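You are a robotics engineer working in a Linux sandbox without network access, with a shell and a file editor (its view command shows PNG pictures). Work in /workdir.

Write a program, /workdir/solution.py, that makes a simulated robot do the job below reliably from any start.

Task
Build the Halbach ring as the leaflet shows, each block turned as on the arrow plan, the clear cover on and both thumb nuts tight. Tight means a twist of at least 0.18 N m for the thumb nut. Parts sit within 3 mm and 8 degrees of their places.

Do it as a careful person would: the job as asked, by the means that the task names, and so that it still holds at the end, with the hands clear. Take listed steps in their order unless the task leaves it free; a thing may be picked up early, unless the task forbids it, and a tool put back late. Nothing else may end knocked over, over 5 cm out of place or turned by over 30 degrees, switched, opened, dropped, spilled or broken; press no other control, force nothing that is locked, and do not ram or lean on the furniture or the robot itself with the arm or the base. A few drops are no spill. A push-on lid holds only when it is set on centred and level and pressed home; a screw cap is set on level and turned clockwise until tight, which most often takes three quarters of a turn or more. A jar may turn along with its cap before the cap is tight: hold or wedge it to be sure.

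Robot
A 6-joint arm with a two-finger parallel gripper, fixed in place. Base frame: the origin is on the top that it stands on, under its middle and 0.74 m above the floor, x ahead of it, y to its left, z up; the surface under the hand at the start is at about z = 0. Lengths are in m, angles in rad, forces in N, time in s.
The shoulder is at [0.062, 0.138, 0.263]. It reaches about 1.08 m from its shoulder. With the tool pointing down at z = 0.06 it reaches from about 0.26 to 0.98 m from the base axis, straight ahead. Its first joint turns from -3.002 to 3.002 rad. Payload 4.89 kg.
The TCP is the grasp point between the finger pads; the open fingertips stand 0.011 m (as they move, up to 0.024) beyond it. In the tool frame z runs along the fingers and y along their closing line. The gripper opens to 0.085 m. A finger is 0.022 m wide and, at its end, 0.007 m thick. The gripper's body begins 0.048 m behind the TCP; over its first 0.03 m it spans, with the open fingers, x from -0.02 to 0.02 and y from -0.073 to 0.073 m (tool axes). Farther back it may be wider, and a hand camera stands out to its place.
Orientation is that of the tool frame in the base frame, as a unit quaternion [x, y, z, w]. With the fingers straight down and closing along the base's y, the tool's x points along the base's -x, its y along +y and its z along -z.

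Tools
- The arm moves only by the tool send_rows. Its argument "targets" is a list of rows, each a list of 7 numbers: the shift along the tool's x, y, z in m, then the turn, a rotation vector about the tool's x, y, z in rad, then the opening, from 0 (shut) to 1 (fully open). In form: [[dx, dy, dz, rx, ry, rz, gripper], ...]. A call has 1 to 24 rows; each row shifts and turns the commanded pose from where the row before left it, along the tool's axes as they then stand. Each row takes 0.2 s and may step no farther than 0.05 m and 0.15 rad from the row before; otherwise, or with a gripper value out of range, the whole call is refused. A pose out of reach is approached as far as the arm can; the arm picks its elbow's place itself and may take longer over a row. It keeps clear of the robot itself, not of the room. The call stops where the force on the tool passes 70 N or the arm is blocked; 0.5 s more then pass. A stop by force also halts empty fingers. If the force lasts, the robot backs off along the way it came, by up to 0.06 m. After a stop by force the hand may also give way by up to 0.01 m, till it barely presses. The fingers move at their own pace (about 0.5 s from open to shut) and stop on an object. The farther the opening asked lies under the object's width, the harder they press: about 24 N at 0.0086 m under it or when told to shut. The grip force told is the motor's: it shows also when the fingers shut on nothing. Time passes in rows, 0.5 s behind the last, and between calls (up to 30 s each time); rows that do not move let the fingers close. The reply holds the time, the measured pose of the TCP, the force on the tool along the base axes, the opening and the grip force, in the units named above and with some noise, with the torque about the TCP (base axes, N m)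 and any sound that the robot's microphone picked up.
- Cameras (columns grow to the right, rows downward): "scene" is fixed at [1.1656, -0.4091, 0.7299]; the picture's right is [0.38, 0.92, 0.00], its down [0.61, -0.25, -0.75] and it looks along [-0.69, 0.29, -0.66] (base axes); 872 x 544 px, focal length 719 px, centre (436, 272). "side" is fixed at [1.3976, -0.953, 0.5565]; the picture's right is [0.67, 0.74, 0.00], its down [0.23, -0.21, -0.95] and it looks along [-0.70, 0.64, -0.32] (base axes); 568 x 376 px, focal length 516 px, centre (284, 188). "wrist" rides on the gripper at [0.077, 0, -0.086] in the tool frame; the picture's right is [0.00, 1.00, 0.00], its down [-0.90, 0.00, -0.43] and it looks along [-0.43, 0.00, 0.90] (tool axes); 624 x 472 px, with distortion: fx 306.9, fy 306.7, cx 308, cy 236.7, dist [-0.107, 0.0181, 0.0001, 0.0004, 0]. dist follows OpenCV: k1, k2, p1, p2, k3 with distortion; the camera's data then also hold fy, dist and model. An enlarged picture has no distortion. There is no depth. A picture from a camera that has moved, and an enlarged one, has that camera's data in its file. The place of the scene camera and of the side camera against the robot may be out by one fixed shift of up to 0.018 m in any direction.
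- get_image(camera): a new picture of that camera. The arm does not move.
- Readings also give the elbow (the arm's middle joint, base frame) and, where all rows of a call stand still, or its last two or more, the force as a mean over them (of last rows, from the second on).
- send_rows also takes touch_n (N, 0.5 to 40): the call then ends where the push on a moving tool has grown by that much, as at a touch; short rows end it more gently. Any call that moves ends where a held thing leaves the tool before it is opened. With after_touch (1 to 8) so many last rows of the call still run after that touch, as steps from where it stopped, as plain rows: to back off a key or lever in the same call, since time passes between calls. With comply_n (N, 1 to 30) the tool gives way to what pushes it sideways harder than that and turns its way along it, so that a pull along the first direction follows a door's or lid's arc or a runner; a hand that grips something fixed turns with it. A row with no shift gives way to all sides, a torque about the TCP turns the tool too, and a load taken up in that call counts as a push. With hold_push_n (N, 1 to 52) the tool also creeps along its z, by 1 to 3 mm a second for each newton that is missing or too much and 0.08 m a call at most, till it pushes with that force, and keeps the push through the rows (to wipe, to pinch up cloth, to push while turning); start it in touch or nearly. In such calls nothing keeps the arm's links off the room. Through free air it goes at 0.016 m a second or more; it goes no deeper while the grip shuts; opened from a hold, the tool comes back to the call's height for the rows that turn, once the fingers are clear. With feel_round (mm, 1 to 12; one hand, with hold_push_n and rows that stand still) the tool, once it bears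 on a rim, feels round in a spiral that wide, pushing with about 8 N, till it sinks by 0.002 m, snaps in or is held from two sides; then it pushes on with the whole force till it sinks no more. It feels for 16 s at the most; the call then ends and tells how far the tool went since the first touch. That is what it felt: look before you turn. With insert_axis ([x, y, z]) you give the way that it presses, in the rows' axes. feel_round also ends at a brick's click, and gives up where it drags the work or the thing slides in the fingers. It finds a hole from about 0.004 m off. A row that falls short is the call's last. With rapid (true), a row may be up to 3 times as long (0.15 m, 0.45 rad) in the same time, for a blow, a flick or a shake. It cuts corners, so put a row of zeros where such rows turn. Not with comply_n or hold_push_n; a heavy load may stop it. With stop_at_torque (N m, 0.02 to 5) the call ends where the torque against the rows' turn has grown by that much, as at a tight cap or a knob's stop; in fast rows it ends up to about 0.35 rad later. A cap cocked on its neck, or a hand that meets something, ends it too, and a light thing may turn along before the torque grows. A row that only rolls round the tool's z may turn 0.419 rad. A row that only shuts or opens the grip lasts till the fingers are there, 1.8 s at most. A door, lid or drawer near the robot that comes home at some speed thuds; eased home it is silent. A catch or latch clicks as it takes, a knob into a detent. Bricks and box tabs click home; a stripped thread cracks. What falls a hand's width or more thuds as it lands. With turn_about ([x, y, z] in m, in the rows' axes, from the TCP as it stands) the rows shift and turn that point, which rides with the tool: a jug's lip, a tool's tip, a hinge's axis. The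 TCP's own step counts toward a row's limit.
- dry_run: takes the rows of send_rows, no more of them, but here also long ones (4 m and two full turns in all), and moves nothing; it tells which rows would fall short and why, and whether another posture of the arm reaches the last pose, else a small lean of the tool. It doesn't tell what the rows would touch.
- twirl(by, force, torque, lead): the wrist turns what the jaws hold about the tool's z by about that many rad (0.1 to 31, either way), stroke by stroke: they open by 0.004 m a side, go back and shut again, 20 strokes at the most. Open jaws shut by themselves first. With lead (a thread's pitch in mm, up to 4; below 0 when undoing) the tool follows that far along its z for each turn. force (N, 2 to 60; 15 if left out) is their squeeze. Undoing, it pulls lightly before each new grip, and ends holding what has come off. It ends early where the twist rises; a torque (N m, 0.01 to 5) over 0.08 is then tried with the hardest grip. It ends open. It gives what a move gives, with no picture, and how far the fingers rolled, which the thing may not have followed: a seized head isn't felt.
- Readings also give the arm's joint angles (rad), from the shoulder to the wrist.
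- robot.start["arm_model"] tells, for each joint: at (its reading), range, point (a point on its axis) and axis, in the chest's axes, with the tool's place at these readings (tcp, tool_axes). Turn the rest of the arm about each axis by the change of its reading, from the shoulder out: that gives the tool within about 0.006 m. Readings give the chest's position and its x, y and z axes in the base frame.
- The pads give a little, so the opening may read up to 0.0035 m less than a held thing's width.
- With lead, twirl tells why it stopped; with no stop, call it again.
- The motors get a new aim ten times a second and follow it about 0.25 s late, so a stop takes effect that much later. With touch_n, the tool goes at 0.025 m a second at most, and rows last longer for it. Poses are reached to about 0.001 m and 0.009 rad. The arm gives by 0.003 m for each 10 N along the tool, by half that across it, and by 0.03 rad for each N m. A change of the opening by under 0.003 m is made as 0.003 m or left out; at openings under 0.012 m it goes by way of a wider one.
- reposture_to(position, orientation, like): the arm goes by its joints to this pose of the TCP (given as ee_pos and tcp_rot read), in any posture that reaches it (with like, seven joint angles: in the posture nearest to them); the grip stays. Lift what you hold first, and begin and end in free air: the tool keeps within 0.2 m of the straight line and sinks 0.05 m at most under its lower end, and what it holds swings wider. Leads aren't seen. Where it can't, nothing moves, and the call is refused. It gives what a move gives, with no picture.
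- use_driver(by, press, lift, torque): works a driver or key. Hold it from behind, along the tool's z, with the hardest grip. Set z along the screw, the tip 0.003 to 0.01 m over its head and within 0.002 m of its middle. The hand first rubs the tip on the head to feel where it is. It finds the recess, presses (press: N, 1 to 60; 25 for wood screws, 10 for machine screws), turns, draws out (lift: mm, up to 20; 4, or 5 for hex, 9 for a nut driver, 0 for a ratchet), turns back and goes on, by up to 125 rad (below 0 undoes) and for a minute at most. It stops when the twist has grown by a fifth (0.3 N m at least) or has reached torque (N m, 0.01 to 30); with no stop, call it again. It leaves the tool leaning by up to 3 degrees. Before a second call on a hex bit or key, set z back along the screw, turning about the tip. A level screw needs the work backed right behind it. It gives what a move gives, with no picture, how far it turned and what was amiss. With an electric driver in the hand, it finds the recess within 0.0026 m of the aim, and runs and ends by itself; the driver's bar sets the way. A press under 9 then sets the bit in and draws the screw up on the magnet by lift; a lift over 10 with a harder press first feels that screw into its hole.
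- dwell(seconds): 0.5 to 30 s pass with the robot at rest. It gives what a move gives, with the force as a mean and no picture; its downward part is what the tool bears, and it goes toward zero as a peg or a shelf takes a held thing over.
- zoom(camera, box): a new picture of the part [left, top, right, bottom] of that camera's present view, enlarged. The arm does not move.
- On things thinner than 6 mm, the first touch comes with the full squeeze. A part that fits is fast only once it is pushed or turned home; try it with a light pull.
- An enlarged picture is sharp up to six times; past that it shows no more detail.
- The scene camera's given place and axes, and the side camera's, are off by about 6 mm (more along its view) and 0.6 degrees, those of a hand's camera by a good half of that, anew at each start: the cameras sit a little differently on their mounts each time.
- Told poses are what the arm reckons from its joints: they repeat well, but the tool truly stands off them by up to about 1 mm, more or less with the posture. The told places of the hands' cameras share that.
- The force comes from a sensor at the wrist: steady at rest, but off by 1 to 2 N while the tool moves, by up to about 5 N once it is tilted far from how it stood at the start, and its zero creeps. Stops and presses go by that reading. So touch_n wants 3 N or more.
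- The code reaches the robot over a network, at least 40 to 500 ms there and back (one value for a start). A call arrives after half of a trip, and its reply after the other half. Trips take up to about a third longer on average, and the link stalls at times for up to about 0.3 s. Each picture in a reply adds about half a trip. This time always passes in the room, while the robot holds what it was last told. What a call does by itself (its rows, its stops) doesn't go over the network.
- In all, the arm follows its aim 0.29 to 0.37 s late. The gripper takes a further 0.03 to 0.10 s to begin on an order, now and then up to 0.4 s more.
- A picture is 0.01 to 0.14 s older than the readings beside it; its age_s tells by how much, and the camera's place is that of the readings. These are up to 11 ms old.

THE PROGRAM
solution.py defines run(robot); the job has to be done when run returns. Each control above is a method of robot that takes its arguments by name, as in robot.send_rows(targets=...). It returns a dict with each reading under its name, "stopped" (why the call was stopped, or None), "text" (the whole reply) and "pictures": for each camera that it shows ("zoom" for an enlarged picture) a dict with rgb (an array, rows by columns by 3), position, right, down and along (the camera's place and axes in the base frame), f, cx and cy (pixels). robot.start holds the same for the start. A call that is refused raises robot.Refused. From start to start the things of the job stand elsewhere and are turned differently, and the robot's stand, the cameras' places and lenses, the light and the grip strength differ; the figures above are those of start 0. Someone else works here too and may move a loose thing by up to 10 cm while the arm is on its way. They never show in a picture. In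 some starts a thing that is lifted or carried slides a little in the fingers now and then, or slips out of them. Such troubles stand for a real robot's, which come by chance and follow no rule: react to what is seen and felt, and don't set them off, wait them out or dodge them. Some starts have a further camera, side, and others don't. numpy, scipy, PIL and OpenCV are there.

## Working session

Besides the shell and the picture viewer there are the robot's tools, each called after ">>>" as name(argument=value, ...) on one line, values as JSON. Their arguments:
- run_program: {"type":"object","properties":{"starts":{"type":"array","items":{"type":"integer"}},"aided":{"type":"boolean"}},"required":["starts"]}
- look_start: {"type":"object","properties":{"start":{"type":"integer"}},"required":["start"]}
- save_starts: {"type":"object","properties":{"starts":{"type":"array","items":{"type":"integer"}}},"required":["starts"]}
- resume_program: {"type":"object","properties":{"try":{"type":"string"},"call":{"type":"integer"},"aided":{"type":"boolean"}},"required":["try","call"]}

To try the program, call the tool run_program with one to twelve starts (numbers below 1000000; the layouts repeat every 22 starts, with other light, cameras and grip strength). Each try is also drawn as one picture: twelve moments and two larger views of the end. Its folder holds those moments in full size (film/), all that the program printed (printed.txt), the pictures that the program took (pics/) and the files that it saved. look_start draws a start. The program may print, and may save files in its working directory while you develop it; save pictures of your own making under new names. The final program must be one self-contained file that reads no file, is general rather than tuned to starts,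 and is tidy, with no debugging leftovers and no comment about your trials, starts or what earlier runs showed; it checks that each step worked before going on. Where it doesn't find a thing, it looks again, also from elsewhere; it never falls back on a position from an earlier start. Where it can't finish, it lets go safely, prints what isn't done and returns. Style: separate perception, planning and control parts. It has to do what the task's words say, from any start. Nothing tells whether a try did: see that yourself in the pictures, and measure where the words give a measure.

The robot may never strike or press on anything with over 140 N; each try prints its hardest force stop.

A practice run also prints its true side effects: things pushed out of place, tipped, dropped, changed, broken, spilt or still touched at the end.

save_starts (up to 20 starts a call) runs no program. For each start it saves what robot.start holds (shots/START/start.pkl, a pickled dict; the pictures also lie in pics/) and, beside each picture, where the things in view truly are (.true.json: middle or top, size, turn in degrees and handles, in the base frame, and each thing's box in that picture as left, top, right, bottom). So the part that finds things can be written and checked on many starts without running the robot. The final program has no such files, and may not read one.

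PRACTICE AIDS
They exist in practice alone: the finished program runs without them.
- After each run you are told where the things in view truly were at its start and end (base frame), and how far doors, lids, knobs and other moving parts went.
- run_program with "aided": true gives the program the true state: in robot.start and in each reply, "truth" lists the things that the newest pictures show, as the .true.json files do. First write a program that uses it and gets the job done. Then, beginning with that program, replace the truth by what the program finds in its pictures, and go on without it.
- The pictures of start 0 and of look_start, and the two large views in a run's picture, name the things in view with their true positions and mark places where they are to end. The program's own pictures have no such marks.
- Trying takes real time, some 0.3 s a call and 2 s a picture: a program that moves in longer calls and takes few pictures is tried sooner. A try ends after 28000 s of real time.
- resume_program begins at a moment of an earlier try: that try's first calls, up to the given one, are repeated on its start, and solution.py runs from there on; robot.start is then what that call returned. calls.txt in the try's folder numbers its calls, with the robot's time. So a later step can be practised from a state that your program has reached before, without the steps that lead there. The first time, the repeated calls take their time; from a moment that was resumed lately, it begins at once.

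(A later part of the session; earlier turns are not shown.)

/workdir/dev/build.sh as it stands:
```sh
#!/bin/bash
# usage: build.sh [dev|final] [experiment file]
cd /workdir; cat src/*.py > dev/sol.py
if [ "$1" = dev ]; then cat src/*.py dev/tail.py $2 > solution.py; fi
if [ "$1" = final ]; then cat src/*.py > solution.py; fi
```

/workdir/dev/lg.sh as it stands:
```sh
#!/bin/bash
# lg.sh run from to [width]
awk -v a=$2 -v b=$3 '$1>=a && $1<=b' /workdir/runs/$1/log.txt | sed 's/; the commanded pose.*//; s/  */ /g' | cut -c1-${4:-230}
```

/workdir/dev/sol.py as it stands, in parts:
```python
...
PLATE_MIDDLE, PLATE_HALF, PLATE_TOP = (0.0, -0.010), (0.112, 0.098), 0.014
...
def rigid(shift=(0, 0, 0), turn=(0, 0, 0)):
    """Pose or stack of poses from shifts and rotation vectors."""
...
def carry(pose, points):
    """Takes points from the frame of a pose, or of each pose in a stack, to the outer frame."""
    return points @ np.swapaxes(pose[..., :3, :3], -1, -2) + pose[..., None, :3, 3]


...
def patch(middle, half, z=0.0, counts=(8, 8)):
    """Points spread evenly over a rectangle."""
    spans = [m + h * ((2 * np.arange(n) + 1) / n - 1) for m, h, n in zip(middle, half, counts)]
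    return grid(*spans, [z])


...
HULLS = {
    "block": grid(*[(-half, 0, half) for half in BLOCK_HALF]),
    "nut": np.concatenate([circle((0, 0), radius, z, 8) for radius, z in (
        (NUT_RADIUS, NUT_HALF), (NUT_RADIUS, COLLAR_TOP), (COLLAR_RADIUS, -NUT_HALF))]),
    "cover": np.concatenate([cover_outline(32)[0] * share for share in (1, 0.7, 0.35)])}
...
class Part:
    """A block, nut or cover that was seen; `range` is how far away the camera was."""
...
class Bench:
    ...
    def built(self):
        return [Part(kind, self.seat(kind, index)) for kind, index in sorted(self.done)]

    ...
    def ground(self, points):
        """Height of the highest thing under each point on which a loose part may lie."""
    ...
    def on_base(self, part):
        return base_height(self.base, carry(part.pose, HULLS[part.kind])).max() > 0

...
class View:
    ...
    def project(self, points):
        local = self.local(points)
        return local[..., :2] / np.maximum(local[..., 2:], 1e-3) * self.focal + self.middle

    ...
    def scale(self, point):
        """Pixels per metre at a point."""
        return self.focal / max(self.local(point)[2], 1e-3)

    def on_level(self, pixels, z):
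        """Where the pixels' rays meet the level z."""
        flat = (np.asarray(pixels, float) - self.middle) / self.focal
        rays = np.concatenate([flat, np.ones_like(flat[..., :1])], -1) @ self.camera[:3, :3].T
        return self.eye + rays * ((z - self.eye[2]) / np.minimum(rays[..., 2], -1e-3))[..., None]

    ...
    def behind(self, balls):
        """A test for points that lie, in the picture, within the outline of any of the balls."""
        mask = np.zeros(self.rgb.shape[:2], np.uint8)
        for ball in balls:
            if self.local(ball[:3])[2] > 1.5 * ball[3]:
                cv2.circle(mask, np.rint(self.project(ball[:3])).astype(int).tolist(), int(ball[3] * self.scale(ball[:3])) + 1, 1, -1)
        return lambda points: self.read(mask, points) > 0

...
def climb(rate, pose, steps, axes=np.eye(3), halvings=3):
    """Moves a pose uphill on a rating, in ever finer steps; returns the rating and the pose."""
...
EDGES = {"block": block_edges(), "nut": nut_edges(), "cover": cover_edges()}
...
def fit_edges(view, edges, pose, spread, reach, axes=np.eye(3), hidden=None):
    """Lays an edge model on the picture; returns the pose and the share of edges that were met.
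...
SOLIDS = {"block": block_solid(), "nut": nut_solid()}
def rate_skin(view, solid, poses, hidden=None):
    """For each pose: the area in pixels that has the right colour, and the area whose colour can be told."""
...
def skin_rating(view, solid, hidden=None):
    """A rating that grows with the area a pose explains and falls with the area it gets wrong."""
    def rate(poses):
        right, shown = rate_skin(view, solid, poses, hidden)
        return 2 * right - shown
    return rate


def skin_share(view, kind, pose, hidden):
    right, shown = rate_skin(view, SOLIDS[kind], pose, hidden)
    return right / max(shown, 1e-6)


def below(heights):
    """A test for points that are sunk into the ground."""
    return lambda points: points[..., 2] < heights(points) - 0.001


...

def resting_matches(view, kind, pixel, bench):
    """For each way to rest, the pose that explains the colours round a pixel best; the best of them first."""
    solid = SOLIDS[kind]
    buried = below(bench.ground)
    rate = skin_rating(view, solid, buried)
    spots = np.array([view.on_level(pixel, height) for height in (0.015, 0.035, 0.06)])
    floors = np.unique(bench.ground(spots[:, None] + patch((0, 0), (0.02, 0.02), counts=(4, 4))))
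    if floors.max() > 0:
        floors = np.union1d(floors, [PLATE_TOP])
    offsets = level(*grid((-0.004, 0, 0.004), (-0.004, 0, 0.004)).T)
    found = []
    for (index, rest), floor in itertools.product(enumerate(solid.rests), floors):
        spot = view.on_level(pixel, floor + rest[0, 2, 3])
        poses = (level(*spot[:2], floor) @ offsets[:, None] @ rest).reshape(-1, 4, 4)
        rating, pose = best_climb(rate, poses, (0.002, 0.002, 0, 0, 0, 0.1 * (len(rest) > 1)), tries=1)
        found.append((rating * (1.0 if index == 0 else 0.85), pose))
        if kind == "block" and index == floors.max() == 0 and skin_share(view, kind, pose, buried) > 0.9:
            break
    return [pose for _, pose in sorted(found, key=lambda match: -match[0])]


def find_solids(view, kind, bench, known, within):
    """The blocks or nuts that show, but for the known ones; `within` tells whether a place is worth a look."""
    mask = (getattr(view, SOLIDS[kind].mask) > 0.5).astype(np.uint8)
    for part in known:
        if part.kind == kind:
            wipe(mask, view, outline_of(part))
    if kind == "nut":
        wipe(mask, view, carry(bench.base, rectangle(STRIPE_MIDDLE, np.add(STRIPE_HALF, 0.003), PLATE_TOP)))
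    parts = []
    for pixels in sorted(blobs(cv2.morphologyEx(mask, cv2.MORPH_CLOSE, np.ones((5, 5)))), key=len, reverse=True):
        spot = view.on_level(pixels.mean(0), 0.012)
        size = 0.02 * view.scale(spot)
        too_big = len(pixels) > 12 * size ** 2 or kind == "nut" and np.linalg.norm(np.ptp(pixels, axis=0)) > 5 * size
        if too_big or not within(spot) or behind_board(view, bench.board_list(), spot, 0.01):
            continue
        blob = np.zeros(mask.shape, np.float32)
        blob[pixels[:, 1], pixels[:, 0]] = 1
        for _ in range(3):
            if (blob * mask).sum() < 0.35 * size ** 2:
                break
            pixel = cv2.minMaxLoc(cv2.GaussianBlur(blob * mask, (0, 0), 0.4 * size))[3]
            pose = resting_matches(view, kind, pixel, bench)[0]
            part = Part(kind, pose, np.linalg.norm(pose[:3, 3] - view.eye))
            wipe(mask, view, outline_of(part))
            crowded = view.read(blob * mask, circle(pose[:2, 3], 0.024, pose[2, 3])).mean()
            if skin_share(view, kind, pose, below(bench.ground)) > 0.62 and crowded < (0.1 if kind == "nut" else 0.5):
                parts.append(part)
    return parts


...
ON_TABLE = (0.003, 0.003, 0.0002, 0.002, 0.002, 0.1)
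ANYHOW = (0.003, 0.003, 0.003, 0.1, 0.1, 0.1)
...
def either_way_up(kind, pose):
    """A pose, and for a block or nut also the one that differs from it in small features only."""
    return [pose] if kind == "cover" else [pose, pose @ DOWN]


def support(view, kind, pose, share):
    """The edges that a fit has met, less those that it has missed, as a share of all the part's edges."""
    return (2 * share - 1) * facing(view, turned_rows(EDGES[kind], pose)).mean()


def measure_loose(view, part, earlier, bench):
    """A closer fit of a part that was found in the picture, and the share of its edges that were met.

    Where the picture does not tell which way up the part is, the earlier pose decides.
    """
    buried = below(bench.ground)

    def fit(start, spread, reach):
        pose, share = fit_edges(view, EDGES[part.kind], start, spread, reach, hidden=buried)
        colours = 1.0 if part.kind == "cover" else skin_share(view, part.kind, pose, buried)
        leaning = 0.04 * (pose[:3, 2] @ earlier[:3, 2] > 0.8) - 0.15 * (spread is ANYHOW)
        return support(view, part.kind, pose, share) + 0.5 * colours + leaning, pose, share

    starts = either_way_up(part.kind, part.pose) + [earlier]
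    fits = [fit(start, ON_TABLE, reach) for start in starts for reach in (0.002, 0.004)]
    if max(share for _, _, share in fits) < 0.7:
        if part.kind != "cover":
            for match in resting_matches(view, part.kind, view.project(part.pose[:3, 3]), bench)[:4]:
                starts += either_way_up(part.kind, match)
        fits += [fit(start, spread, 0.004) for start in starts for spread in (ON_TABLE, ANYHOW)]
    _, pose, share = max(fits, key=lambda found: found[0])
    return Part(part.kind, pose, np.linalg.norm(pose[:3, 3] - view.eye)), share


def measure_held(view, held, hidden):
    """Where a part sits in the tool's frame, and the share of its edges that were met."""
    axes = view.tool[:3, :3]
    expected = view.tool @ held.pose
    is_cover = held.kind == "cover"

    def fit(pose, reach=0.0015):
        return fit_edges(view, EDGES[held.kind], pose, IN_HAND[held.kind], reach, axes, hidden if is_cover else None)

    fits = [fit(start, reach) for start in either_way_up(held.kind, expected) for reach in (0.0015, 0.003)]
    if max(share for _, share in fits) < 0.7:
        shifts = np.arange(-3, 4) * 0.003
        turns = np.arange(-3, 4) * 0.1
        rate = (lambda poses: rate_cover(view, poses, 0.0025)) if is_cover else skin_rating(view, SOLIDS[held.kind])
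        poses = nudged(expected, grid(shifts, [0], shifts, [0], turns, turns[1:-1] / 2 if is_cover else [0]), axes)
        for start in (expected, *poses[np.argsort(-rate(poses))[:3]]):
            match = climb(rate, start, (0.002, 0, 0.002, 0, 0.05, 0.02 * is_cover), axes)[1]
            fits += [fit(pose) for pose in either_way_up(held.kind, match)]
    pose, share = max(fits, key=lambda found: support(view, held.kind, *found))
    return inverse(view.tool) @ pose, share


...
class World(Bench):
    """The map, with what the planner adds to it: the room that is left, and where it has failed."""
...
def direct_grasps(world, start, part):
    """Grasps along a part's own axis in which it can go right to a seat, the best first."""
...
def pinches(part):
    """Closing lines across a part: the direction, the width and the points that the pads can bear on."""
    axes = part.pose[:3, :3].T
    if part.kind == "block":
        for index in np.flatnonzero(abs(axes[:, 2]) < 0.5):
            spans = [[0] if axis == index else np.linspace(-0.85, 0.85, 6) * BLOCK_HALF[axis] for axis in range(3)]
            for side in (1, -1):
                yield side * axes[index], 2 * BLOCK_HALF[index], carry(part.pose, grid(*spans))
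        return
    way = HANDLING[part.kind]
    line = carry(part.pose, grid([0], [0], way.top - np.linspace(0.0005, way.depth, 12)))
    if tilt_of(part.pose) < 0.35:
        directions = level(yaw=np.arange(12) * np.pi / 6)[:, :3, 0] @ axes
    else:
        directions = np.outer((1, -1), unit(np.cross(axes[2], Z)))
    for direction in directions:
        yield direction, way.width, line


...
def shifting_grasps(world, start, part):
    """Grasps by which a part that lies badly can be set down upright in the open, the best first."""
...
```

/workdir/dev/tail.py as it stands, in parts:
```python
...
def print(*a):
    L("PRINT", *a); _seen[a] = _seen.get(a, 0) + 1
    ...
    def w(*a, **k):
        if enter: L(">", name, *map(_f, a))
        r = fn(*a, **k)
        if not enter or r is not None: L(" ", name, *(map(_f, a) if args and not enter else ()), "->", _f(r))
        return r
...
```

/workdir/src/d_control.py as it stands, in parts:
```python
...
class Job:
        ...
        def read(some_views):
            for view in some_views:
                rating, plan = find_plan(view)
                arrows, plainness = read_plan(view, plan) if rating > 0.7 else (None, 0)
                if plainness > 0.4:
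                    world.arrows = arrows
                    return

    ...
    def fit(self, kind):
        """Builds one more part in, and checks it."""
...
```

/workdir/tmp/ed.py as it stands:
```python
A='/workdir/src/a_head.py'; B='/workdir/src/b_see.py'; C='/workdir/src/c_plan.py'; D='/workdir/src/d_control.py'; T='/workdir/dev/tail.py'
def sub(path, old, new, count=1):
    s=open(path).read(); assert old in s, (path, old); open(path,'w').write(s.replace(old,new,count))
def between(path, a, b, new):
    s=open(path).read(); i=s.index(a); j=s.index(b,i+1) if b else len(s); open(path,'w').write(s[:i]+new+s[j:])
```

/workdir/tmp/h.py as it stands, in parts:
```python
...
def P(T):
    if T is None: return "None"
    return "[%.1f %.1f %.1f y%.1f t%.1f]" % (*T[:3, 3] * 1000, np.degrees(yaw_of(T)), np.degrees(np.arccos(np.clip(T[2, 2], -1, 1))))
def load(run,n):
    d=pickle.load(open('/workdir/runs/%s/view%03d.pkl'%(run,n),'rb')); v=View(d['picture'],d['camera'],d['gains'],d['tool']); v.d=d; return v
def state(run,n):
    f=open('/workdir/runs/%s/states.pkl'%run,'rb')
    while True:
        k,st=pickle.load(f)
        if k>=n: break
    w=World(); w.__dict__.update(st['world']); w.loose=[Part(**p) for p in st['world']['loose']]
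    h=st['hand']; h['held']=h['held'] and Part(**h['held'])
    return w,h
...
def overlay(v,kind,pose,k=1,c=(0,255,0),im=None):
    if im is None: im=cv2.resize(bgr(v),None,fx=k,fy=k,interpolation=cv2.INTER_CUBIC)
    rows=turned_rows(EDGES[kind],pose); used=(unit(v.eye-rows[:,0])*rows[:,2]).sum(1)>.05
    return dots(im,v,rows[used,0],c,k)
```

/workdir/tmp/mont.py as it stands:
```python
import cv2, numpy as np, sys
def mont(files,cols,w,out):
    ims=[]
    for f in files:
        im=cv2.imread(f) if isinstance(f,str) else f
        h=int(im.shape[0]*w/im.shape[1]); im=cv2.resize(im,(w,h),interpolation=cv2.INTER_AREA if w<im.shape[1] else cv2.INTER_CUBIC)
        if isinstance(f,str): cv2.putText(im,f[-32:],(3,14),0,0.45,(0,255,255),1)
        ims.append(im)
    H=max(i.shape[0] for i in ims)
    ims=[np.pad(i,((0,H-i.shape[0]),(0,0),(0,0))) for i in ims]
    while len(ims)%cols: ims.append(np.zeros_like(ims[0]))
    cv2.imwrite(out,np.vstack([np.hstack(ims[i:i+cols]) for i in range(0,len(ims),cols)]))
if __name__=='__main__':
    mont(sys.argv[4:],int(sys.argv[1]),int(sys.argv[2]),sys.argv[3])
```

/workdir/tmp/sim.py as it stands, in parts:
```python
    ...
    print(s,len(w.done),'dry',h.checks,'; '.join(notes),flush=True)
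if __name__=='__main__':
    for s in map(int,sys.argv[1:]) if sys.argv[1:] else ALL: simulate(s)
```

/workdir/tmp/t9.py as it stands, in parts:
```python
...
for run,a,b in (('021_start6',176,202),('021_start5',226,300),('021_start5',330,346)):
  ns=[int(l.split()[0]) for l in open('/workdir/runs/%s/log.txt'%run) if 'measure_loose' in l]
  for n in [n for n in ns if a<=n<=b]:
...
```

```bash
cd /workdir/tmp; cat > e10.py <<'E'
from ed import *
sub(B,'''def resting_matches(view, kind, pixel, bench):
    """For each way to rest, the pose that explains the colours round a pixel best; the best of them first."""
    solid = SOLIDS[kind]
    buried = below(bench.ground)
    rate = skin_rating(view, solid, buried)
    spots = np.array([view.on_level(pixel, height) for height in (0.015, 0.035, 0.06)])
    floors = np.unique(bench.ground(spots[:, None] + patch((0, 0), (0.02, 0.02), counts=(4, 4))))
    if floors.max() > 0:
        floors = np.union1d(floors, [PLATE_TOP])
''','''def floors_at(view, pixel, bench):
    """The heights on which a small part may lie that shows at a pixel."""
    spots = np.array([view.on_level(pixel, height) for height in (0.015, 0.035, 0.06)])
    floors = np.unique(bench.ground(spots[:, None] + patch((0, 0), (0.02, 0.02), counts=(4, 4))))
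    return np.union1d(floors, [PLATE_TOP]) if floors.max() > 0 else floors


def resting_matches(view, kind, pixel, bench):
    """For each way to rest, the pose that explains the colours round a pixel best; the best of them first."""
    solid = SOLIDS[kind]
    buried = below(bench.ground)
    rate = skin_rating(view, solid, buried)
    floors = floors_at(view, pixel, bench)
''')
sub(B,'''def find_solids(view''','''def leaning_matches(view, part, bench, known):
    """The few poses, out of all attitudes, that best explain the colours where a part was seen."""
    solid = SOLIDS[part.kind]
    sunk, covered = below(bench.ground), view.behind([[*other.pose[:3, 3], 0.012] for other in known])
    rate = skin_rating(view, solid, lambda points: sunk(points) | covered(points))
    middle = part.pose[:3, 3]
    for _ in range(3):
        around = middle + patch((0, 0), (0.023, 0.023), counts=(24, 24))
        weights = view.read(getattr(view, solid.mask), around) * ~covered(around) + 1e-6
        middle = np.average(around, axis=0, weights=weights * (np.linalg.norm(around - middle, axis=1) < 0.023))
    pixel = view.project(middle)
    spots = np.array([view.on_level(pixel, floor + 0.014) for floor in floors_at(view, pixel, bench)])
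    attitudes = rigid(turn=Rotation.random(1500 if part.kind == "block" else 300, 0).as_rotvec())
    poses = (rigid(spots)[:, None] @ attitudes).reshape(-1, 4, 4)
    rating = rate(poses)
    for _ in range(5):
        pose = poses[rating.argmax()]
        rating[(abs(poses[:, :3, 2] @ pose[:3, 2]) > 0.93)] = -np.inf
        for steps in 2 * [(0.003, 0.003, 0.003, 0, 0, 0), (0, 0, 0, 0.12, 0.12, 0.12)]:
            pose = climb(rate, pose, steps, view.camera[:3, :3])[1]
        yield pose


def find_solids(view''')
sub(B,'''            for match in resting_matches(view, part.kind, view.project(part.pose[:3, 3]), bench)[:4]:
                starts += either_way_up(part.kind, match)
        fits += [fit(start, spread, 0.004) for start in starts for spread in (ON_TABLE, ANYHOW)]
''','''            for match in resting_matches(view, part.kind, view.project(part.pose[:3, 3]), bench)[:4]:
                starts += either_way_up(part.kind, match)
        fits += [fit(start, spread, 0.004) for start in starts for spread in (ON_TABLE, ANYHOW)]
    if max(share for _, _, share in fits) < 0.65 and part.kind != "cover":
        for match in leaning_matches(view, part, bench, [other for other in bench.built() if other.kind == part.kind]):
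            fits += [fit(start, ANYHOW, reach) for start in either_way_up(part.kind, match) for reach in (0.002, 0.004)]
''')
sub(C,'abs(axes[:, 2]) < 0.5','abs(axes[:, 2]) < 0.6')
E
python e10.py; ../dev/build.sh; cat > q3.py <<'E'
from h import *
run='025_start19'; ims=[]
for n in (101,282,338,392):
    v=load(run,n); w,h=state(run,n-1)
    part=min([p for p in w.loose if p.kind=='block'],key=lambda p:np.linalg.norm(p.pose[:2,3]-(.427,.142)))
    t=time.time()
    for m in leaning_matches(v,part,w,w.built()): print('  ',P(m),skin_share(v,'block',m,None))
    print(time.time()-t)
    p,s=measure_loose(v,part,part.pose,w); print(P(part.pose),P(p.pose),s,time.time()-t)
    ims.append(overlay(v,'block',p.pose))
    w.loose=[q for q in w.loose if q is not part]+[p]
    print([P(g.tool) for g in direct_grasps(w,h['aim'],p)[:3]],[(P(g.tool),g.turns_left) for g in shifting_grasps(w,h['aim'],p)[:3]])
mont(ims,4,470,'o.png')
E
python q3.py
```

```text
   [428.4 143.6 28.0 y-36.1 t41.6] 0.950030978870798
   [425.8 141.7 29.4 y-78.2 t132.2] 0.8244491680849672
   [426.5 141.2 30.1 y-42.5 t131.8] 0.7929109175282459
   [428.9 141.8 29.7 y-61.5 t99.0] 0.7523310755858185
   [428.2 142.6 30.0 y-45.1 t114.5] 0.7268883026721283
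2.5097496509552
[426.4 146.6 24.0 y0.0 t90.0] [427.0 141.8 31.6 y-34.4 t42.8] 0.9285714285714286 7.985252618789673
[] [('[427.0 141.8 48.5 y-34.4 t149.1]', 0), ('[427.0 141.8 48.5 y145.6 t149.1]', 0), ('[430.4 139.5 57.5 y-34.4 t169.7]', 0)]
   [425.2 142.1 35.1 y-39.9 t42.2] 0.9840670875632309
   [422.1 145.5 39.6 y-45.5 t115.3] 1.0
   [425.1 143.3 35.5 y-25.8 t135.9] 0.930733620472137
   [427.5 140.7 29.7 y-25.4 t136.4] 0.9353963868720705
   [424.9 141.6 30.3 y-46.6 t115.8] 1.0
4.274063587188721
[421.3 146.6 40.0 y140.7 t90.0] [428.0 140.5 10.0 y-72.1 t90.0] 0.5434782608695652 7.6542370319366455
[] []
   [425.1 142.4 35.8 y-41.4 t42.6] 0.9905536807153842
   [424.7 141.7 31.7 y-46.3 t116.2] 1.0
   [427.3 140.9 32.1 y-28.0 t134.2] 0.9393600890778698
   [422.2 144.8 38.2 y-46.4 t115.2] 1.0
   [428.2 139.9 29.4 y-26.4 t139.2] 0.9353656219484058
3.7680907249450684
[420.3 147.7 40.0 y143.6 t90.0] [428.0 140.3 10.0 y10.9 t90.0] 0.6 7.239943742752075
[] []
   [424.8 141.5 35.4 y-45.3 t41.5] 0.9620623634712939
   [422.7 145.3 39.2 y-25.2 t109.1] 0.9404555617868495
   [427.7 140.5 30.0 y-27.5 t138.9] 0.9272713894653701
   [422.1 143.6 37.2 y-55.1 t113.4] 1.0
   [426.8 141.5 31.1 y-25.0 t136.6] 0.9306103310674482
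3.14398193359375
[419.9 147.8 40.0 y137.9 t90.0] [427.1 140.3 10.0 y-124.8 t90.0] 0.509090909090909 5.3856706619262695
[] []
```

View /workdir/tmp/o.png

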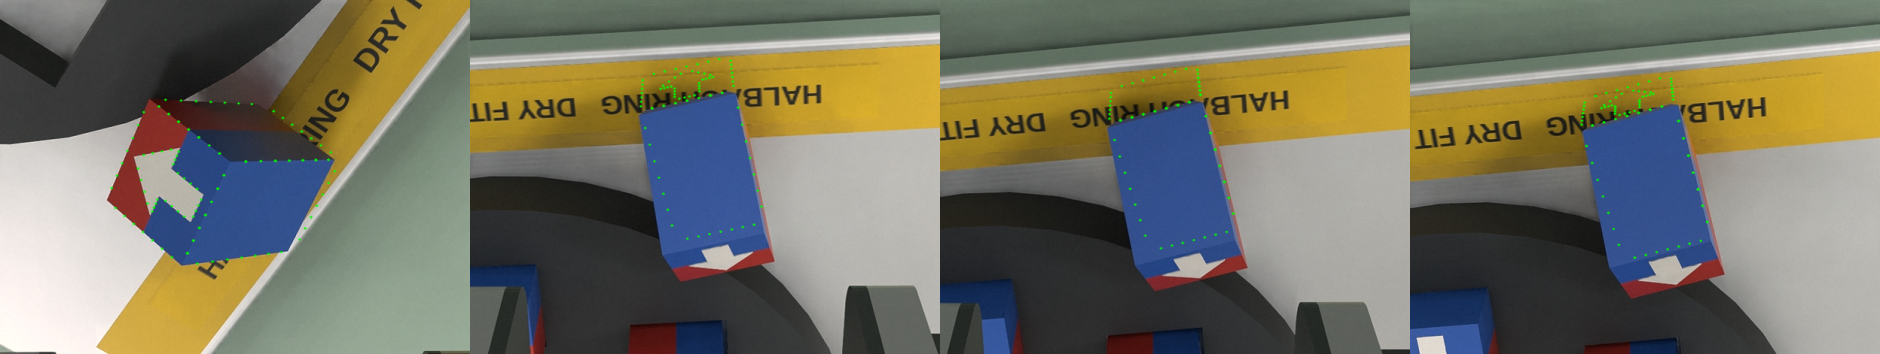

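```bash
cd /workdir/tmp; cat > q4.py <<'E'
from h import *
run='025_start19'; ims=[]
for n in (282,338,392):
    v=load(run,n); w,h=state(run,n-1)
    part=min([p for p in w.loose if p.kind=='block'],key=lambda p:np.linalg.norm(p.pose[:2,3]-(.427,.142)))
    buried=below(w.ground)
    for m in leaning_matches(v,part,w,w.built()):
        for s in either_way_up('block',m):
            for reach in (.002,.004):
                p,sh=fit_edges(v,EDGES['block'],s,ANYHOW,reach,hidden=buried)
                pts=carry(p,HULLS['block'])
                print(n,P(s),P(p),'%.2f sup %.2f col %.2f area %.2f sunk %.4f'%(sh,support(v,'block',p,sh),skin_share(v,'block',p,buried),skin_rating(v,SOLIDS['block'],buried)(p)/(0.025*v.scale(p[:3,3]))**2,(w.ground(pts)-pts[:,2]).max()))
E
python q4.py | head -42
```

```text
282 [425.2 142.1 35.1 y-39.9 t42.2] [426.6 142.3 32.7 y-34.3 t43.2] 0.93 sup 0.37 col 0.98 area 1.22 sunk -0.0002
282 [425.2 142.1 35.1 y-39.9 t42.2] [426.6 142.3 32.7 y-34.3 t43.2] 0.93 sup 0.37 col 0.98 area 1.23 sunk -0.0001
282 [425.2 142.1 35.1 y-39.9 t137.8] [426.6 142.4 32.7 y-34.4 t136.7] 0.91 sup 0.23 col 0.94 area 1.12 sunk -0.0002
282 [425.2 142.1 35.1 y-39.9 t137.8] [427.2 141.7 32.6 y-38.7 t130.2] 0.68 sup 0.10 col 0.95 area 1.08 sunk -0.0001
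282 [422.1 145.5 39.6 y-45.5 t115.3] [423.4 144.8 39.0 y-45.4 t114.4] 0.79 sup 0.08 col 0.94 area 0.99 sunk -0.0070
282 [422.1 145.5 39.6 y-45.5 t115.3] [423.4 144.9 39.2 y-44.0 t114.7] 0.68 sup 0.05 col 0.94 area 0.99 sunk -0.0073
282 [422.1 145.5 39.6 y-45.5 t64.7] [423.4 144.8 39.0 y-45.4 t65.6] 0.79 sup 0.08 col 0.94 area 0.99 sunk -0.0070
282 [422.1 145.5 39.6 y-45.5 t64.7] [423.4 144.9 39.2 y-44.0 t65.3] 0.68 sup 0.05 col 0.94 area 0.99 sunk -0.0073
282 [425.1 143.3 35.5 y-25.8 t135.9] [426.6 142.4 32.8 y-34.3 t136.7] 0.89 sup 0.22 col 0.94 area 1.12 sunk -0.0002
282 [425.1 143.3 35.5 y-25.8 t135.9] [426.5 142.9 35.2 y-31.7 t128.2] 0.64 sup 0.12 col 0.91 area 1.03 sunk -0.0032
282 [425.1 143.3 35.5 y-25.8 t44.1] [426.6 142.4 32.7 y-34.1 t43.2] 0.93 sup 0.37 col 0.98 area 1.22 sunk -0.0002
282 [425.1 143.3 35.5 y-25.8 t44.1] [426.6 142.4 32.9 y-34.2 t43.2] 0.94 sup 0.38 col 0.98 area 1.22 sunk -0.0003
282 [427.5 140.7 29.7 y-25.4 t136.4] [427.0 142.0 31.8 y-34.4 t136.9] 0.93 sup 0.24 col 0.94 area 1.13 sunk 0.0007
282 [427.5 140.7 29.7 y-25.4 t136.4] [427.0 142.0 31.8 y-34.4 t136.9] 0.93 sup 0.24 col 0.94 area 1.13 sunk 0.0007
282 [427.5 140.7 29.7 y-25.4 t43.6] [427.0 142.0 31.9 y-34.2 t43.0] 0.96 sup 0.40 col 0.98 area 1.23 sunk 0.0006
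282 [427.5 140.7 29.7 y-25.4 t43.6] [427.0 142.0 31.9 y-34.2 t43.0] 0.95 sup 0.39 col 0.99 area 1.24 sunk 0.0006
282 [424.9 141.6 30.3 y-46.6 t115.8] [426.1 141.4 29.7 y-46.6 t115.5] 0.79 sup 0.08 col 1.00 area 1.11 sunk 0.0016
282 [424.9 141.6 30.3 y-46.6 t115.8] [426.0 141.4 29.7 y-47.1 t115.3] 0.79 sup 0.08 col 1.00 area 1.11 sunk 0.0017
282 [424.9 141.6 30.3 y-46.6 t64.2] [426.1 141.4 29.7 y-46.6 t64.5] 0.79 sup 0.08 col 1.00 area 1.11 sunk 0.0016
282 [424.9 141.6 30.3 y-46.6 t64.2] [426.0 141.4 29.7 y-47.1 t64.7] 0.79 sup 0.08 col 1.00 area 1.11 sunk 0.0017
338 [425.1 142.4 35.8 y-41.4 t42.6] [426.7 142.1 32.8 y-34.4 t43.2] 0.93 sup 0.49 col 0.98 area 1.23 sunk -0.0003
338 [425.1 142.4 35.8 y-41.4 t42.6] [426.6 142.2 32.9 y-34.5 t43.3] 0.92 sup 0.47 col 0.98 area 1.23 sunk -0.0004
338 [425.1 142.4 35.8 y-41.4 t137.4] [425.1 144.0 36.9 y-35.4 t136.4] 0.86 sup 0.20 col 0.93 area 1.10 sunk -0.0043
338 [425.1 142.4 35.8 y-41.4 t137.4] [426.5 142.5 35.2 y-39.5 t127.9] 0.71 sup 0.12 col 0.95 area 1.07 sunk -0.0030
338 [424.7 141.7 31.7 y-46.3 t116.2] [426.0 141.3 30.9 y-45.4 t118.0] 0.68 sup 0.05 col 1.00 area 1.11 sunk 0.0001
338 [424.7 141.7 31.7 y-46.3 t116.2] [426.0 141.3 31.0 y-45.3 t118.1] 0.71 sup 0.06 col 1.00 area 1.11 sunk -0.0000
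338 [424.7 141.7 31.7 y-46.3 t63.8] [426.0 141.3 30.9 y-45.4 t62.0] 0.68 sup 0.05 col 1.00 area 1.11 sunk 0.0001
338 [424.7 141.7 31.7 y-46.3 t63.8] [426.0 141.3 31.0 y-45.3 t61.9] 0.71 sup 0.06 col 1.00 area 1.11 sunk -0.0000
338 [427.3 140.9 32.1 y-28.0 t134.2] [426.6 142.3 34.8 y-34.6 t128.1] 0.76 sup 0.19 col 0.94 area 1.08 sunk -0.0030
338 [427.3 140.9 32.1 y-28.0 t134.2] [426.7 142.5 34.9 y-32.6 t128.1] 0.73 sup 0.20 col 0.92 area 1.05 sunk -0.0030
338 [427.3 140.9 32.1 y-28.0 t45.8] [426.7 142.1 32.6 y-34.4 t43.2] 0.90 sup 0.46 col 0.98 area 1.23 sunk -0.0001
338 [427.3 140.9 32.1 y-28.0 t45.8] [426.8 142.0 32.5 y-34.4 t43.2] 0.91 sup 0.47 col 0.98 area 1.23 sunk 0.0000
338 [422.2 144.8 38.2 y-46.4 t115.2] [423.5 144.3 37.0 y-46.4 t114.5] 0.64 sup 0.04 col 0.97 area 1.05 sunk -0.0051
338 [422.2 144.8 38.2 y-46.4 t115.2] [423.9 144.6 38.8 y-46.9 t114.2] 0.61 sup 0.03 col 0.94 area 0.99 sunk -0.0070
338 [422.2 144.8 38.2 y-46.4 t64.8] [423.5 144.3 37.0 y-46.4 t65.5] 0.64 sup 0.04 col 0.97 area 1.05 sunk -0.0051
338 [422.2 144.8 38.2 y-46.4 t64.8] [423.9 144.6 38.8 y-46.9 t65.8] 0.61 sup 0.03 col 0.94 area 0.99 sunk -0.0070
338 [428.2 139.9 29.4 y-26.4 t139.2] [426.8 142.0 32.3 y-34.4 t136.7] 0.91 sup 0.35 col 0.94 area 1.13 sunk 0.0002
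338 [428.2 139.9 29.4 y-26.4 t139.2] [426.8 141.9 32.2 y-34.4 t136.8] 0.89 sup 0.33 col 0.94 area 1.13 sunk 0.0003
338 [428.2 139.9 29.4 y-26.4 t40.8] [426.9 141.9 32.2 y-34.4 t43.1] 0.91 sup 0.47 col 0.98 area 1.24 sunk 0.0003
338 [428.2 139.9 29.4 y-26.4 t40.8] [426.8 142.0 32.4 y-34.4 t43.2] 0.92 sup 0.48 col 0.98 area 1.23 sunk 0.0001
392 [424.8 141.5 35.4 y-45.3 t41.5] [426.7 142.3 32.3 y-34.3 t43.2] 0.91 sup 0.41 col 0.98 area 1.25 sunk 0.0002
392 [424.8 141.5 35.4 y-45.3 t41.5] [426.7 142.3 32.4 y-34.2 t43.2] 0.94 sup 0.46 col 0.98 area 1.24 sunk 0.0001
```

```bash
cd /workdir/tmp; cat src_024/*.py > sol_old.py; cat > e11.py <<'E'
from ed import *
between(B,'def measure_loose(','def measure_held(','''def measure_loose(view, part, earlier, bench):
    """A closer fit of a part that was found in the picture, and the share of its edges that were met.

    Where the picture does not tell which way up the part is, the earlier pose decides.
    """
    kind, buried, fits = part.kind, below(bench.ground), []

    def rate(pose, share):
        rating = support(view, kind, pose, share) + 0.04 * (pose[:3, 2] @ earlier[:3, 2] > 0.8)
        if kind == "cover":
            return rating
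        right, shown = rate_skin(view, SOLIDS[kind], pose, buried)
        hull = carry(pose, HULLS[kind])
        sunk = np.percentile(bench.ground(hull) - hull[:, 2], 85)
        area = (2 * right - shown) / (0.025 * view.scale(pose[:3, 3])) ** 2
        return rating + 0.3 * right / max(shown, 1e-6) + 0.3 * area - 40 * max(sunk - 0.002, 0)

    def best_share(starts, spread, reaches):
        for start, reach in itertools.product(starts, reaches):
            pose, share = fit_edges(view, EDGES[kind], start, spread, reach, hidden=buried)
            fits.append((rate(pose, share) - 0.15 * (spread is ANYHOW), pose, share))
        fits.sort(key=lambda fit: -fit[0])
        return fits[0][2]

    def both_ways(poses):
        return [turned for pose in poses for turned in either_way_up(kind, pose)]

    starts = either_way_up(kind, part.pose) + [earlier]
    if best_share(starts, ON_TABLE, (0.002, 0.004)) < 0.7 or bench.on_base(part):
        if kind != "cover":
            starts += both_ways(resting_matches(view, kind, view.project(part.pose[:3, 3]), bench)[:4])
        best_share(starts, ON_TABLE, [0.004])
        if best_share(starts, ANYHOW, [0.004]) < 0.65 + 0.2 * bench.on_base(part) and kind != "cover":
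            best_share(both_ways(leaning_matches(view, part, bench)), ANYHOW, (0.002, 0.004))
    _, pose, share = fits[0]
    return Part(kind, pose, np.linalg.norm(pose[:3, 3] - view.eye)), share


''')
sub(B,'def leaning_matches(view, part, bench, known):','def leaning_matches(view, part, bench):')
sub(B,'''    sunk, covered = below(bench.ground), view.behind([[*other.pose[:3, 3], 0.012] for other in known])
    rate = skin_rating(view, solid, lambda points: sunk(points) | covered(points))
''','''    buried = below(bench.ground)
    taken = view.behind([[*other.pose[:3, 3] + 0.008 * Z, 0.012] for other in bench.built() if other.kind == part.kind])
    rate = skin_rating(view, solid, lambda points: buried(points) | taken(points))
''')
sub(B,'~covered(around)','~taken(around)')
E
python e11.py; ../dev/build.sh; cat > reg.py <<'E'
from h import *
import re,os,sol
def cases(pat):
    for d in sorted(glob.glob('/workdir/runs/'+pat)):
        run=os.path.basename(d); seen=[]
        if not os.path.exists(d+'/log.txt'): continue
        sts=None
        for l in open(d+'/log.txt'):
            m=re.match(r'\s*(\d+)\s+\d+\s+\d+\s+measure_loose (\w+)\[(\S+) (\S+) (\S+) y(\S+) t(\S+)\] \[(\S+) (\S+) (\S+) y(\S+) t(\S+)\]\s+-> \(\w+\[(\S+) (\S+) (\S+) y(\S+) t(\S+)\] (\S+)\)',l)
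            if not m: continue
            n=int(m.group(1)); kind=m.group(2); v=np.array(m.groups()[2:],float)
            plain=v[14]<3 and v[12]<18 and v[15]>.7
            if kind=='cover' or plain and (n%7 or kind=='block' and n%3): continue
            key=(kind,round(v[10]/8),round(v[11]/8),round(v[14]/20))
            if seen.count(key)>=2: continue
            seen.append(key)
            if sts is None:
                sts={}; f=open(d+'/states.pkl','rb')
                try:
                    while True: k,st=pickle.load(f); sts[k]=st
                except EOFError: pass
            def W(k):
                w=World(); w.__dict__.update(sts[k]['world']); w.loose=[Part(**p) for p in sts[k]['world']['loose']]; return w
            w=W(n-1); near=lambda ps,x:min(ps,key=lambda p:np.linalg.norm(p.pose[:3,3]*1000-x))
            if not W(n-2).loose: continue
            e=near(W(n-2).loose,v[5:8]); r=near(w.loose+[e],v[:3])
            yield run,n,w,r,e.pose,v[10:]
if __name__=='__main__':
    ims=[]; tot=0
    for run,n,w,r,e,old in cases(sys.argv[1]):
        view=load(run,n); t=time.time(); p,s=measure_loose(view,r,e,w); tot+=1
        tilt=np.degrees(np.arccos(np.clip(p.pose[2,2],-1,1)))
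        if np.linalg.norm(p.pose[:3,3]*1000-old[:3])>1.2 or abs(tilt-old[4])>4 or s<.6:
            print(len(ims),run,n,r.kind,'old',old,'new',P(p.pose),'%.2f %.1fs'%(s,time.time()-t),flush=True)
            im=overlay(view,r.kind,p.pose); cv2.putText(im,str(len(ims)),(5,40),0,1.4,(0,255,255),3); ims.append(im)
    print(tot)
    if ims: mont(ims[:30],6,320,sys.argv[2])
E
(python reg.py '02[0-2]_*' m1.png > r1.txt &  python reg.py '02[35]_*' m2.png > r2.txt; wait); cat r1.txt r2.txt
```

```text
0
0
```

```bash
cd /workdir/tmp; grep -h measure_loose ../runs/025_start19/log.txt | head -2; sed -i 's/t(\\S+)\\\] \\\[(\\S+)/t(\\S+)\\]\\s+\\[(\\S+)/' reg.py; grep -n "re.match" reg.py; (python reg.py '02[0-2]_*' m1.png > r1.txt &  python reg.py '02[35]_*' m2.png > r2.txt; wait); cat r1.txt r2.txt
```

```text
 34    47   15   measure_loose  block[553.9 -67.4 16.0 y-40.0 t0.0] [554.4 -67.6 16.0 y-39.3 t0.0]  -> (block[553.8 -67.9 16.0 y-40.4 t0.0] 0.9643)
 48    64   20   measure_loose  block[607.2 -37.4 16.0 y-40.0 t0.0] [608.0 -36.8 16.0 y-39.3 t0.0]  -> (block[607.7 -37.4 16.1 y-39.4 t0.0] 0.9643)
9:            m=re.match(r'\s*(\d+)\s+\d+\s+\d+\s+measure_loose (\w+)\[(\S+) (\S+) (\S+) y(\S+) t(\S+)\]\s+\[(\S+) (\S+) (\S+) y(\S+) t(\S+)\]\s+-> \(\w+\[(\S+) (\S+) (\S+) y(\S+) t(\S+)\] (\S+)\)',l)
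0
0
```

```bash
cd /workdir/tmp; sed -i 's/measure_loose (\\w+)/measure_loose\\s+(\\w+)/' reg.py; (python reg.py '02[0-2]_*' m1.png > r1.txt &  python reg.py '02[35]_*' m2.png > r2.txt; wait); cat r1.txt r2.txt
```

```text
0 022_start5 1064 nut old [  3.8   -98.8    13.     89.9    90.      0.086] new [3.8 -98.8 13.0 y89.9 t90.0] 0.09 3.2s
42
0 023_start2 260 block old [ 332.4   -231.      16.     -14.7      0.       0.595] new [332.4 -231.0 16.0 y-14.7 t0.0] 0.60 2.8s
1 025_start17 394 nut old [ 387.9   -202.3     27.      13.5     90.       0.224] new [387.9 -202.3 27.0 y13.5 t90.0] 0.22 4.0s
2 025_start19 101 block old [ 426.7    153.4     10.    -126.3     90.       0.385] new [427.0 141.8 31.6 y-34.4 t42.8] 0.93 5.1s
3 025_start19 207 block old [515.4    44.4    63.4    45.2   169.8     0.554] new [515.4 44.4 63.4 y45.2 t169.8] 0.55 5.3s
4 025_start19 212 block old [500.7     4.2    62.    -45.4   180.      0.442] new [500.7 4.2 62.0 y-45.4 t180.0] 0.44 7.5s
5 025_start19 224 block old [452.6   104.     46.    -79.7     0.      0.268] new [450.6 104.7 46.0 y-105.3 t180.0] 0.30 7.4s
6 025_start19 231 block old [465.5   183.7    30.    106.9   180.      0.214] new [461.5 199.5 16.0 y-2.2 t0.0] 0.17 6.5s
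7 025_start19 282 block old [428.    140.6    10.    -56.4    90.      0.611] new [427.0 142.0 31.9 y-34.2 t43.0] 0.96 8.4s
8 025_start19 338 block old [428.  140.3  10.   10.9  90.    0.6] new [426.7 142.1 32.8 y-34.4 t43.2] 0.93 8.2s
9 025_start19 392 block old [ 427.1    140.3     10.    -107.7     90.       0.556] new [426.9 142.1 32.0 y-34.2 t43.1] 0.96 8.1s
10 025_start19 446 block old [426.9   140.4    10.    -41.3    90.      0.575] new [426.6 142.3 32.1 y-34.4 t43.2] 0.91 8.5s
11 025_start19 455 block old [486.9    85.3    40.    134.9    90.      0.429] new [487.0 93.0 60.6 y134.7 t171.8] 0.57 6.3s
12 025_start19 640 block old [429.3   139.4    11.6   -43.5   100.6     0.727] new [426.8 142.4 31.9 y-34.3 t43.0] 0.96 7.4s
13 025_start2 303 block old [ 216.9   -583.      56.     112.5     90.       0.089] new [23.3 -619.7 34.7 y93.8 t74.3] 0.13 10.9s
132
```

View /workdir/tmp/m2.png

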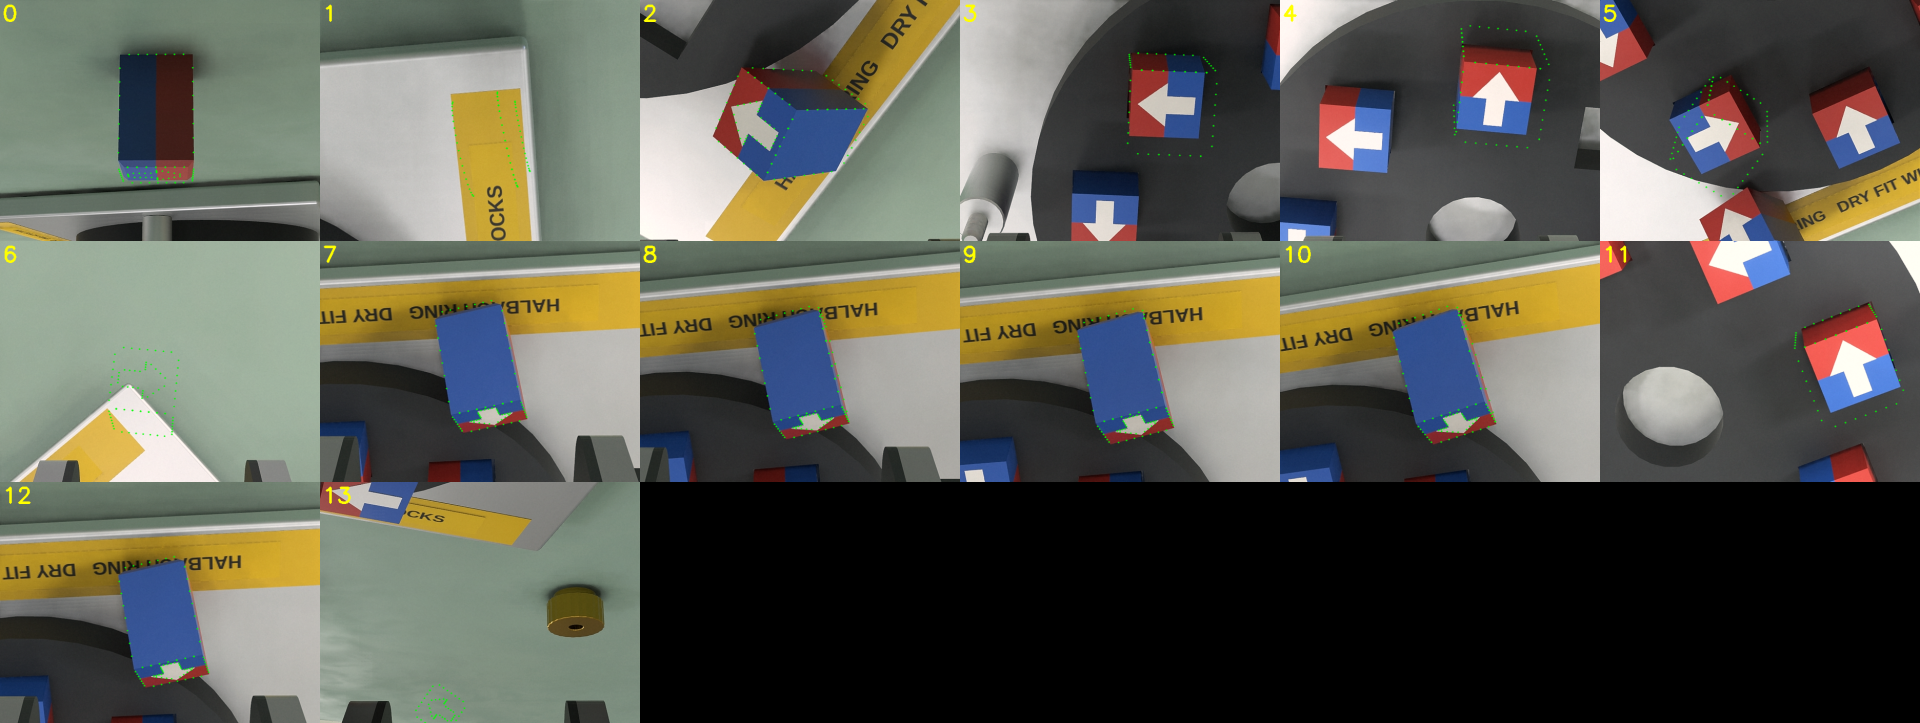

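```bash
cd /workdir; dev/lg.sh 025_start19 198 232 220 | grep -v "send_rows\|zoom\|base fit"; dev/lg.sh 025_start17 384 398 220 | grep -v "zoom\|base fit"
```

```text
198 231 42 lower_onto -> [396.4 49.5 56.5 y-44.8 t179.8]
198 231 42 > press_home [396.4 49.5 56.5 y-44.8 t179.8]
198 231 42 press_home -> True
202 234 42 measure_seated block [396.5 49.4 30.0 y45.1 t0.0] [452.5 49.5 0.0 y-134.9 t0.0] -> ([396.7 49.6 30.7 y45.2 t0.3] True)
202 234 42 is_seated block 7 -> True
202 234 42 > fit block
202 234 42 > search_parts block
203 234 42 get_image
203 234 42 find_base -> (0.9445 [439.0 46.5 0.0 y-135.0 t0.0])
203 234 46 map c(288,-178) n(251,85) n(299,160) b(429,151,z40,t90) b(515,61,z46,t0) c(-132,-81)
204 234 47 choose_grasp block[514.5 60.8 46.0 y47.8 t0.0] -> (grasp[514.5 60.8 73.3 y-42.2 t180.0] ([435.7 53.6 137.3 y-43.8 t179.8] [475.1 57.2 142.8 y-43.0 t179.9] [514.5 60.8 148.3 y-42.2 t180.0]))
206 240 49 map c(288,-178) n(251,85) n(299,160) c(-132,-81) b(427,144)
207 240 52 measure_loose block[514.5 60.8 46.0 y47.8 t0.0] [514.5 60.8 46.0 y47.8 t0.0] -> (block[515.4 44.4 63.4 y45.2 t169.8] 0.5536)
207 240 52 > search_parts block
208 240 52 get_image
208 240 52 find_base -> (0.9527 [438.8 47.5 0.0 y-135.5 t0.0])
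208 240 59 map c(288,-178) n(251,85) n(299,160) c(-132,-81) b(428,149,z40,t90) b(498,26,z46,t0)
209 240 59 choose_grasp block[498.3 25.6 46.0 y-39.4 t0.0] -> (grasp[498.3 25.6 73.3 y-39.4 t180.0] ([498.3 25.6 148.3 y-39.4 t180.0]))
211 254 59 map c(288,-178) n(251,85) n(299,160) c(-132,-81) b(428,149,z40,t90)
212 254 62 measure_loose block[498.3 25.6 46.0 y-39.4 t0.0] [498.3 25.6 46.0 y-39.4 t0.0] -> (block[500.7 4.2 62.0 y-45.4 t180.0] 0.4416)
212 254 62 > search_parts block
213 254 62 get_image
213 254 63 find_base -> (0.9527 [439.0 46.4 0.0 y-135.5 t0.0])
213 254 69 map c(288,-178) n(251,85) n(299,160) c(-132,-81) b(428,151,z40,t90) b(500,33,z56,t90)
214 254 69 get_image
214 254 69 find_base -> (0.7374 [439.5 38.1 0.0 y-132.7 t0.0])
214 254 72 map c(288,-178) n(251,85) n(299,160) c(-132,-81) b(500,33,z56,t90) b(446,156,z40,t90)
217 270 76 map c(288,-178) n(251,85) n(299,160) c(-132,-81) b(500,33,z56,t90) b(446,156,z40,t90) b(430,143)
220 276 80 map c(288,-178) n(251,85) n(299,160) c(-132,-81) b(500,33,z56,t90) b(446,156,z40,t90) b(430,143) b(442,90,z62,t0)
221 276 80 choose_grasp block[441.9 90.3 62.0 y-71.4 t0.0] -> (grasp[441.9 90.3 89.3 y-71.4 t180.0] n9)
223 283 83 map c(288,-178) n(251,85) n(299,160) c(-132,-81) b(500,33,z56,t90) b(433,144)
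224 283 86 measure_loose block[441.9 90.3 62.0 y-71.4 t0.0] [441.9 90.3 62.0 y-71.4 t0.0] -> (block[452.6 104.0 46.0 y-79.7 t0.0] 0.2683)
224 283 86 > search_parts block
225 283 86 get_image
225 283 86 find_base -> (0.9186 [439.4 46.9 0.0 y-135.0 t0.0])
225 283 88 map c(288,-178) n(251,85) n(299,160) b(500,33,z56,t90) b(430,149,z40,t90) c(-159,-73)
226 283 88 get_image
226 283 88 find_base -> (0.7353 [442.4 38.3 0.0 y-134.4 t0.0])
226 283 92 map c(288,-178) n(299,160) b(500,33,z56,t90) b(430,149,z40,t90) c(-159,-73) b(467,200,z56,t90) n(237,72)
227 283 93 choose_grasp block[466.6 199.7 56.0 y3.6 t90.0] -> (grasp[467.3 188.4 64.5 y93.6 t138.7]SHIFT[0.0 0.0 16.0 y0.0 t0.0] n25)
230 302 93 map c(288,-178) n(299,160) b(500,33,z56,t90) b(430,149,z40,t90) c(-159,-73) n(237,72)
231 302 95 measure_loose block[466.6 199.7 56.0 y3.6 t90.0] [466.6 199.7 56.0 y3.6 t90.0] -> (block[465.5 183.7 30.0 y106.9 t180.0] 0.2143)
231 302 95 > search_parts block
232 302 95 get_image
232 302 96 find_base -> (0.8698 [438.1 46.9 0.0 y-135.4 t0.0])
232 302 98 map c(288,-178) n(299,160) b(500,33,z56,t90) c(-159,-73) b(429,150,z40,t90) n(252,84)
384 492 54 send_rows 1 [ 392.2 -299.7 78.9] q7 -2.82 F [2.7, 1.0, 0.6] Tz 0.03 gap 0.0255 40.4 
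385 494 54 send_rows 24 {'stop_at_torque': 0.195} [ 392.3 -299.6 78.7] q7 -2.76 F [1.4, 1.1, 0.1] Tz -0.27 gap 0.0255 41.1 stopped in row 3: the torque grew by the amount asked
386 498 54 send_rows 17 [ 392.9 -299.6 78.5] q7 -0.78 F [0.5, 0.2, 0.1] Tz 0.26 gap 0.0258 40.4 
387 499 54 send_rows 1 [ 392.9 -299.6 78.4] q7 -0.78 F [-0.1, 0.6, -0.2] Tz 0.01 gap 0.0357 0.1 
389 500 54 send_rows 2 [ 392.5 -299.3 154. ] q7 -0.78 F [0.1, -0.1, -1.1] Tz -0.02 gap 0.0357 0.1 
390 500 55 measure_seated nut [392.6 -299.8 59.0 y-174.4 t0.0] [486.1 -290.6 0.0 y-174.4 t0.0] -> ([392.6 -299.5 58.4 y-174.4 t0.5] True)
390 500 55 is_seated nut 1 -> True
390 500 55 > fit nut
390 500 55 choose_grasp nut[388.6 -206.3 13.0 y131.5 t90.0] -> (None None)
392 502 55 send_rows 3 [ 384.5 -206.5 170. ] q7 -0.93 F [0.9, 0.0, -0.4] Tz -0.01 gap 0.0357 0.1 
393 502 55 map n(17,-326)
394 502 56 measure_loose nut[388.6 -206.3 13.0 y131.5 t90.0] [388.6 -206.3 13.0 y131.5 t90.0] -> (nut[387.9 -202.3 27.0 y13.5 t90.0] 0.2237)
395 502 59 choose_grasp nut[16.7 -325.9 8.0 y0.0 t0.0] -> (grasp[22.8 -329.5 27.1 y150.0 t138.7]SHIFT[0.0 0.0 8.0 y0.0 t0.0] n11)
396 510 59 send_rows 11 [ 65.5 -356. 83.6] q7 -0.90 F [-0.2, 1.1, -1.0] Tz 0.08 gap 0.0384 0.0 
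397 510 59 map n(17,-325)
398 510 59 measure_loose nut[17.0 -324.5 8.0 y0.0 t0.0] [16.7 -325.9 8.0 y0.0 t0.0] -> (nut[17.4 -325.1 8.0 y-0.0 t0.0] 0.8556)
```

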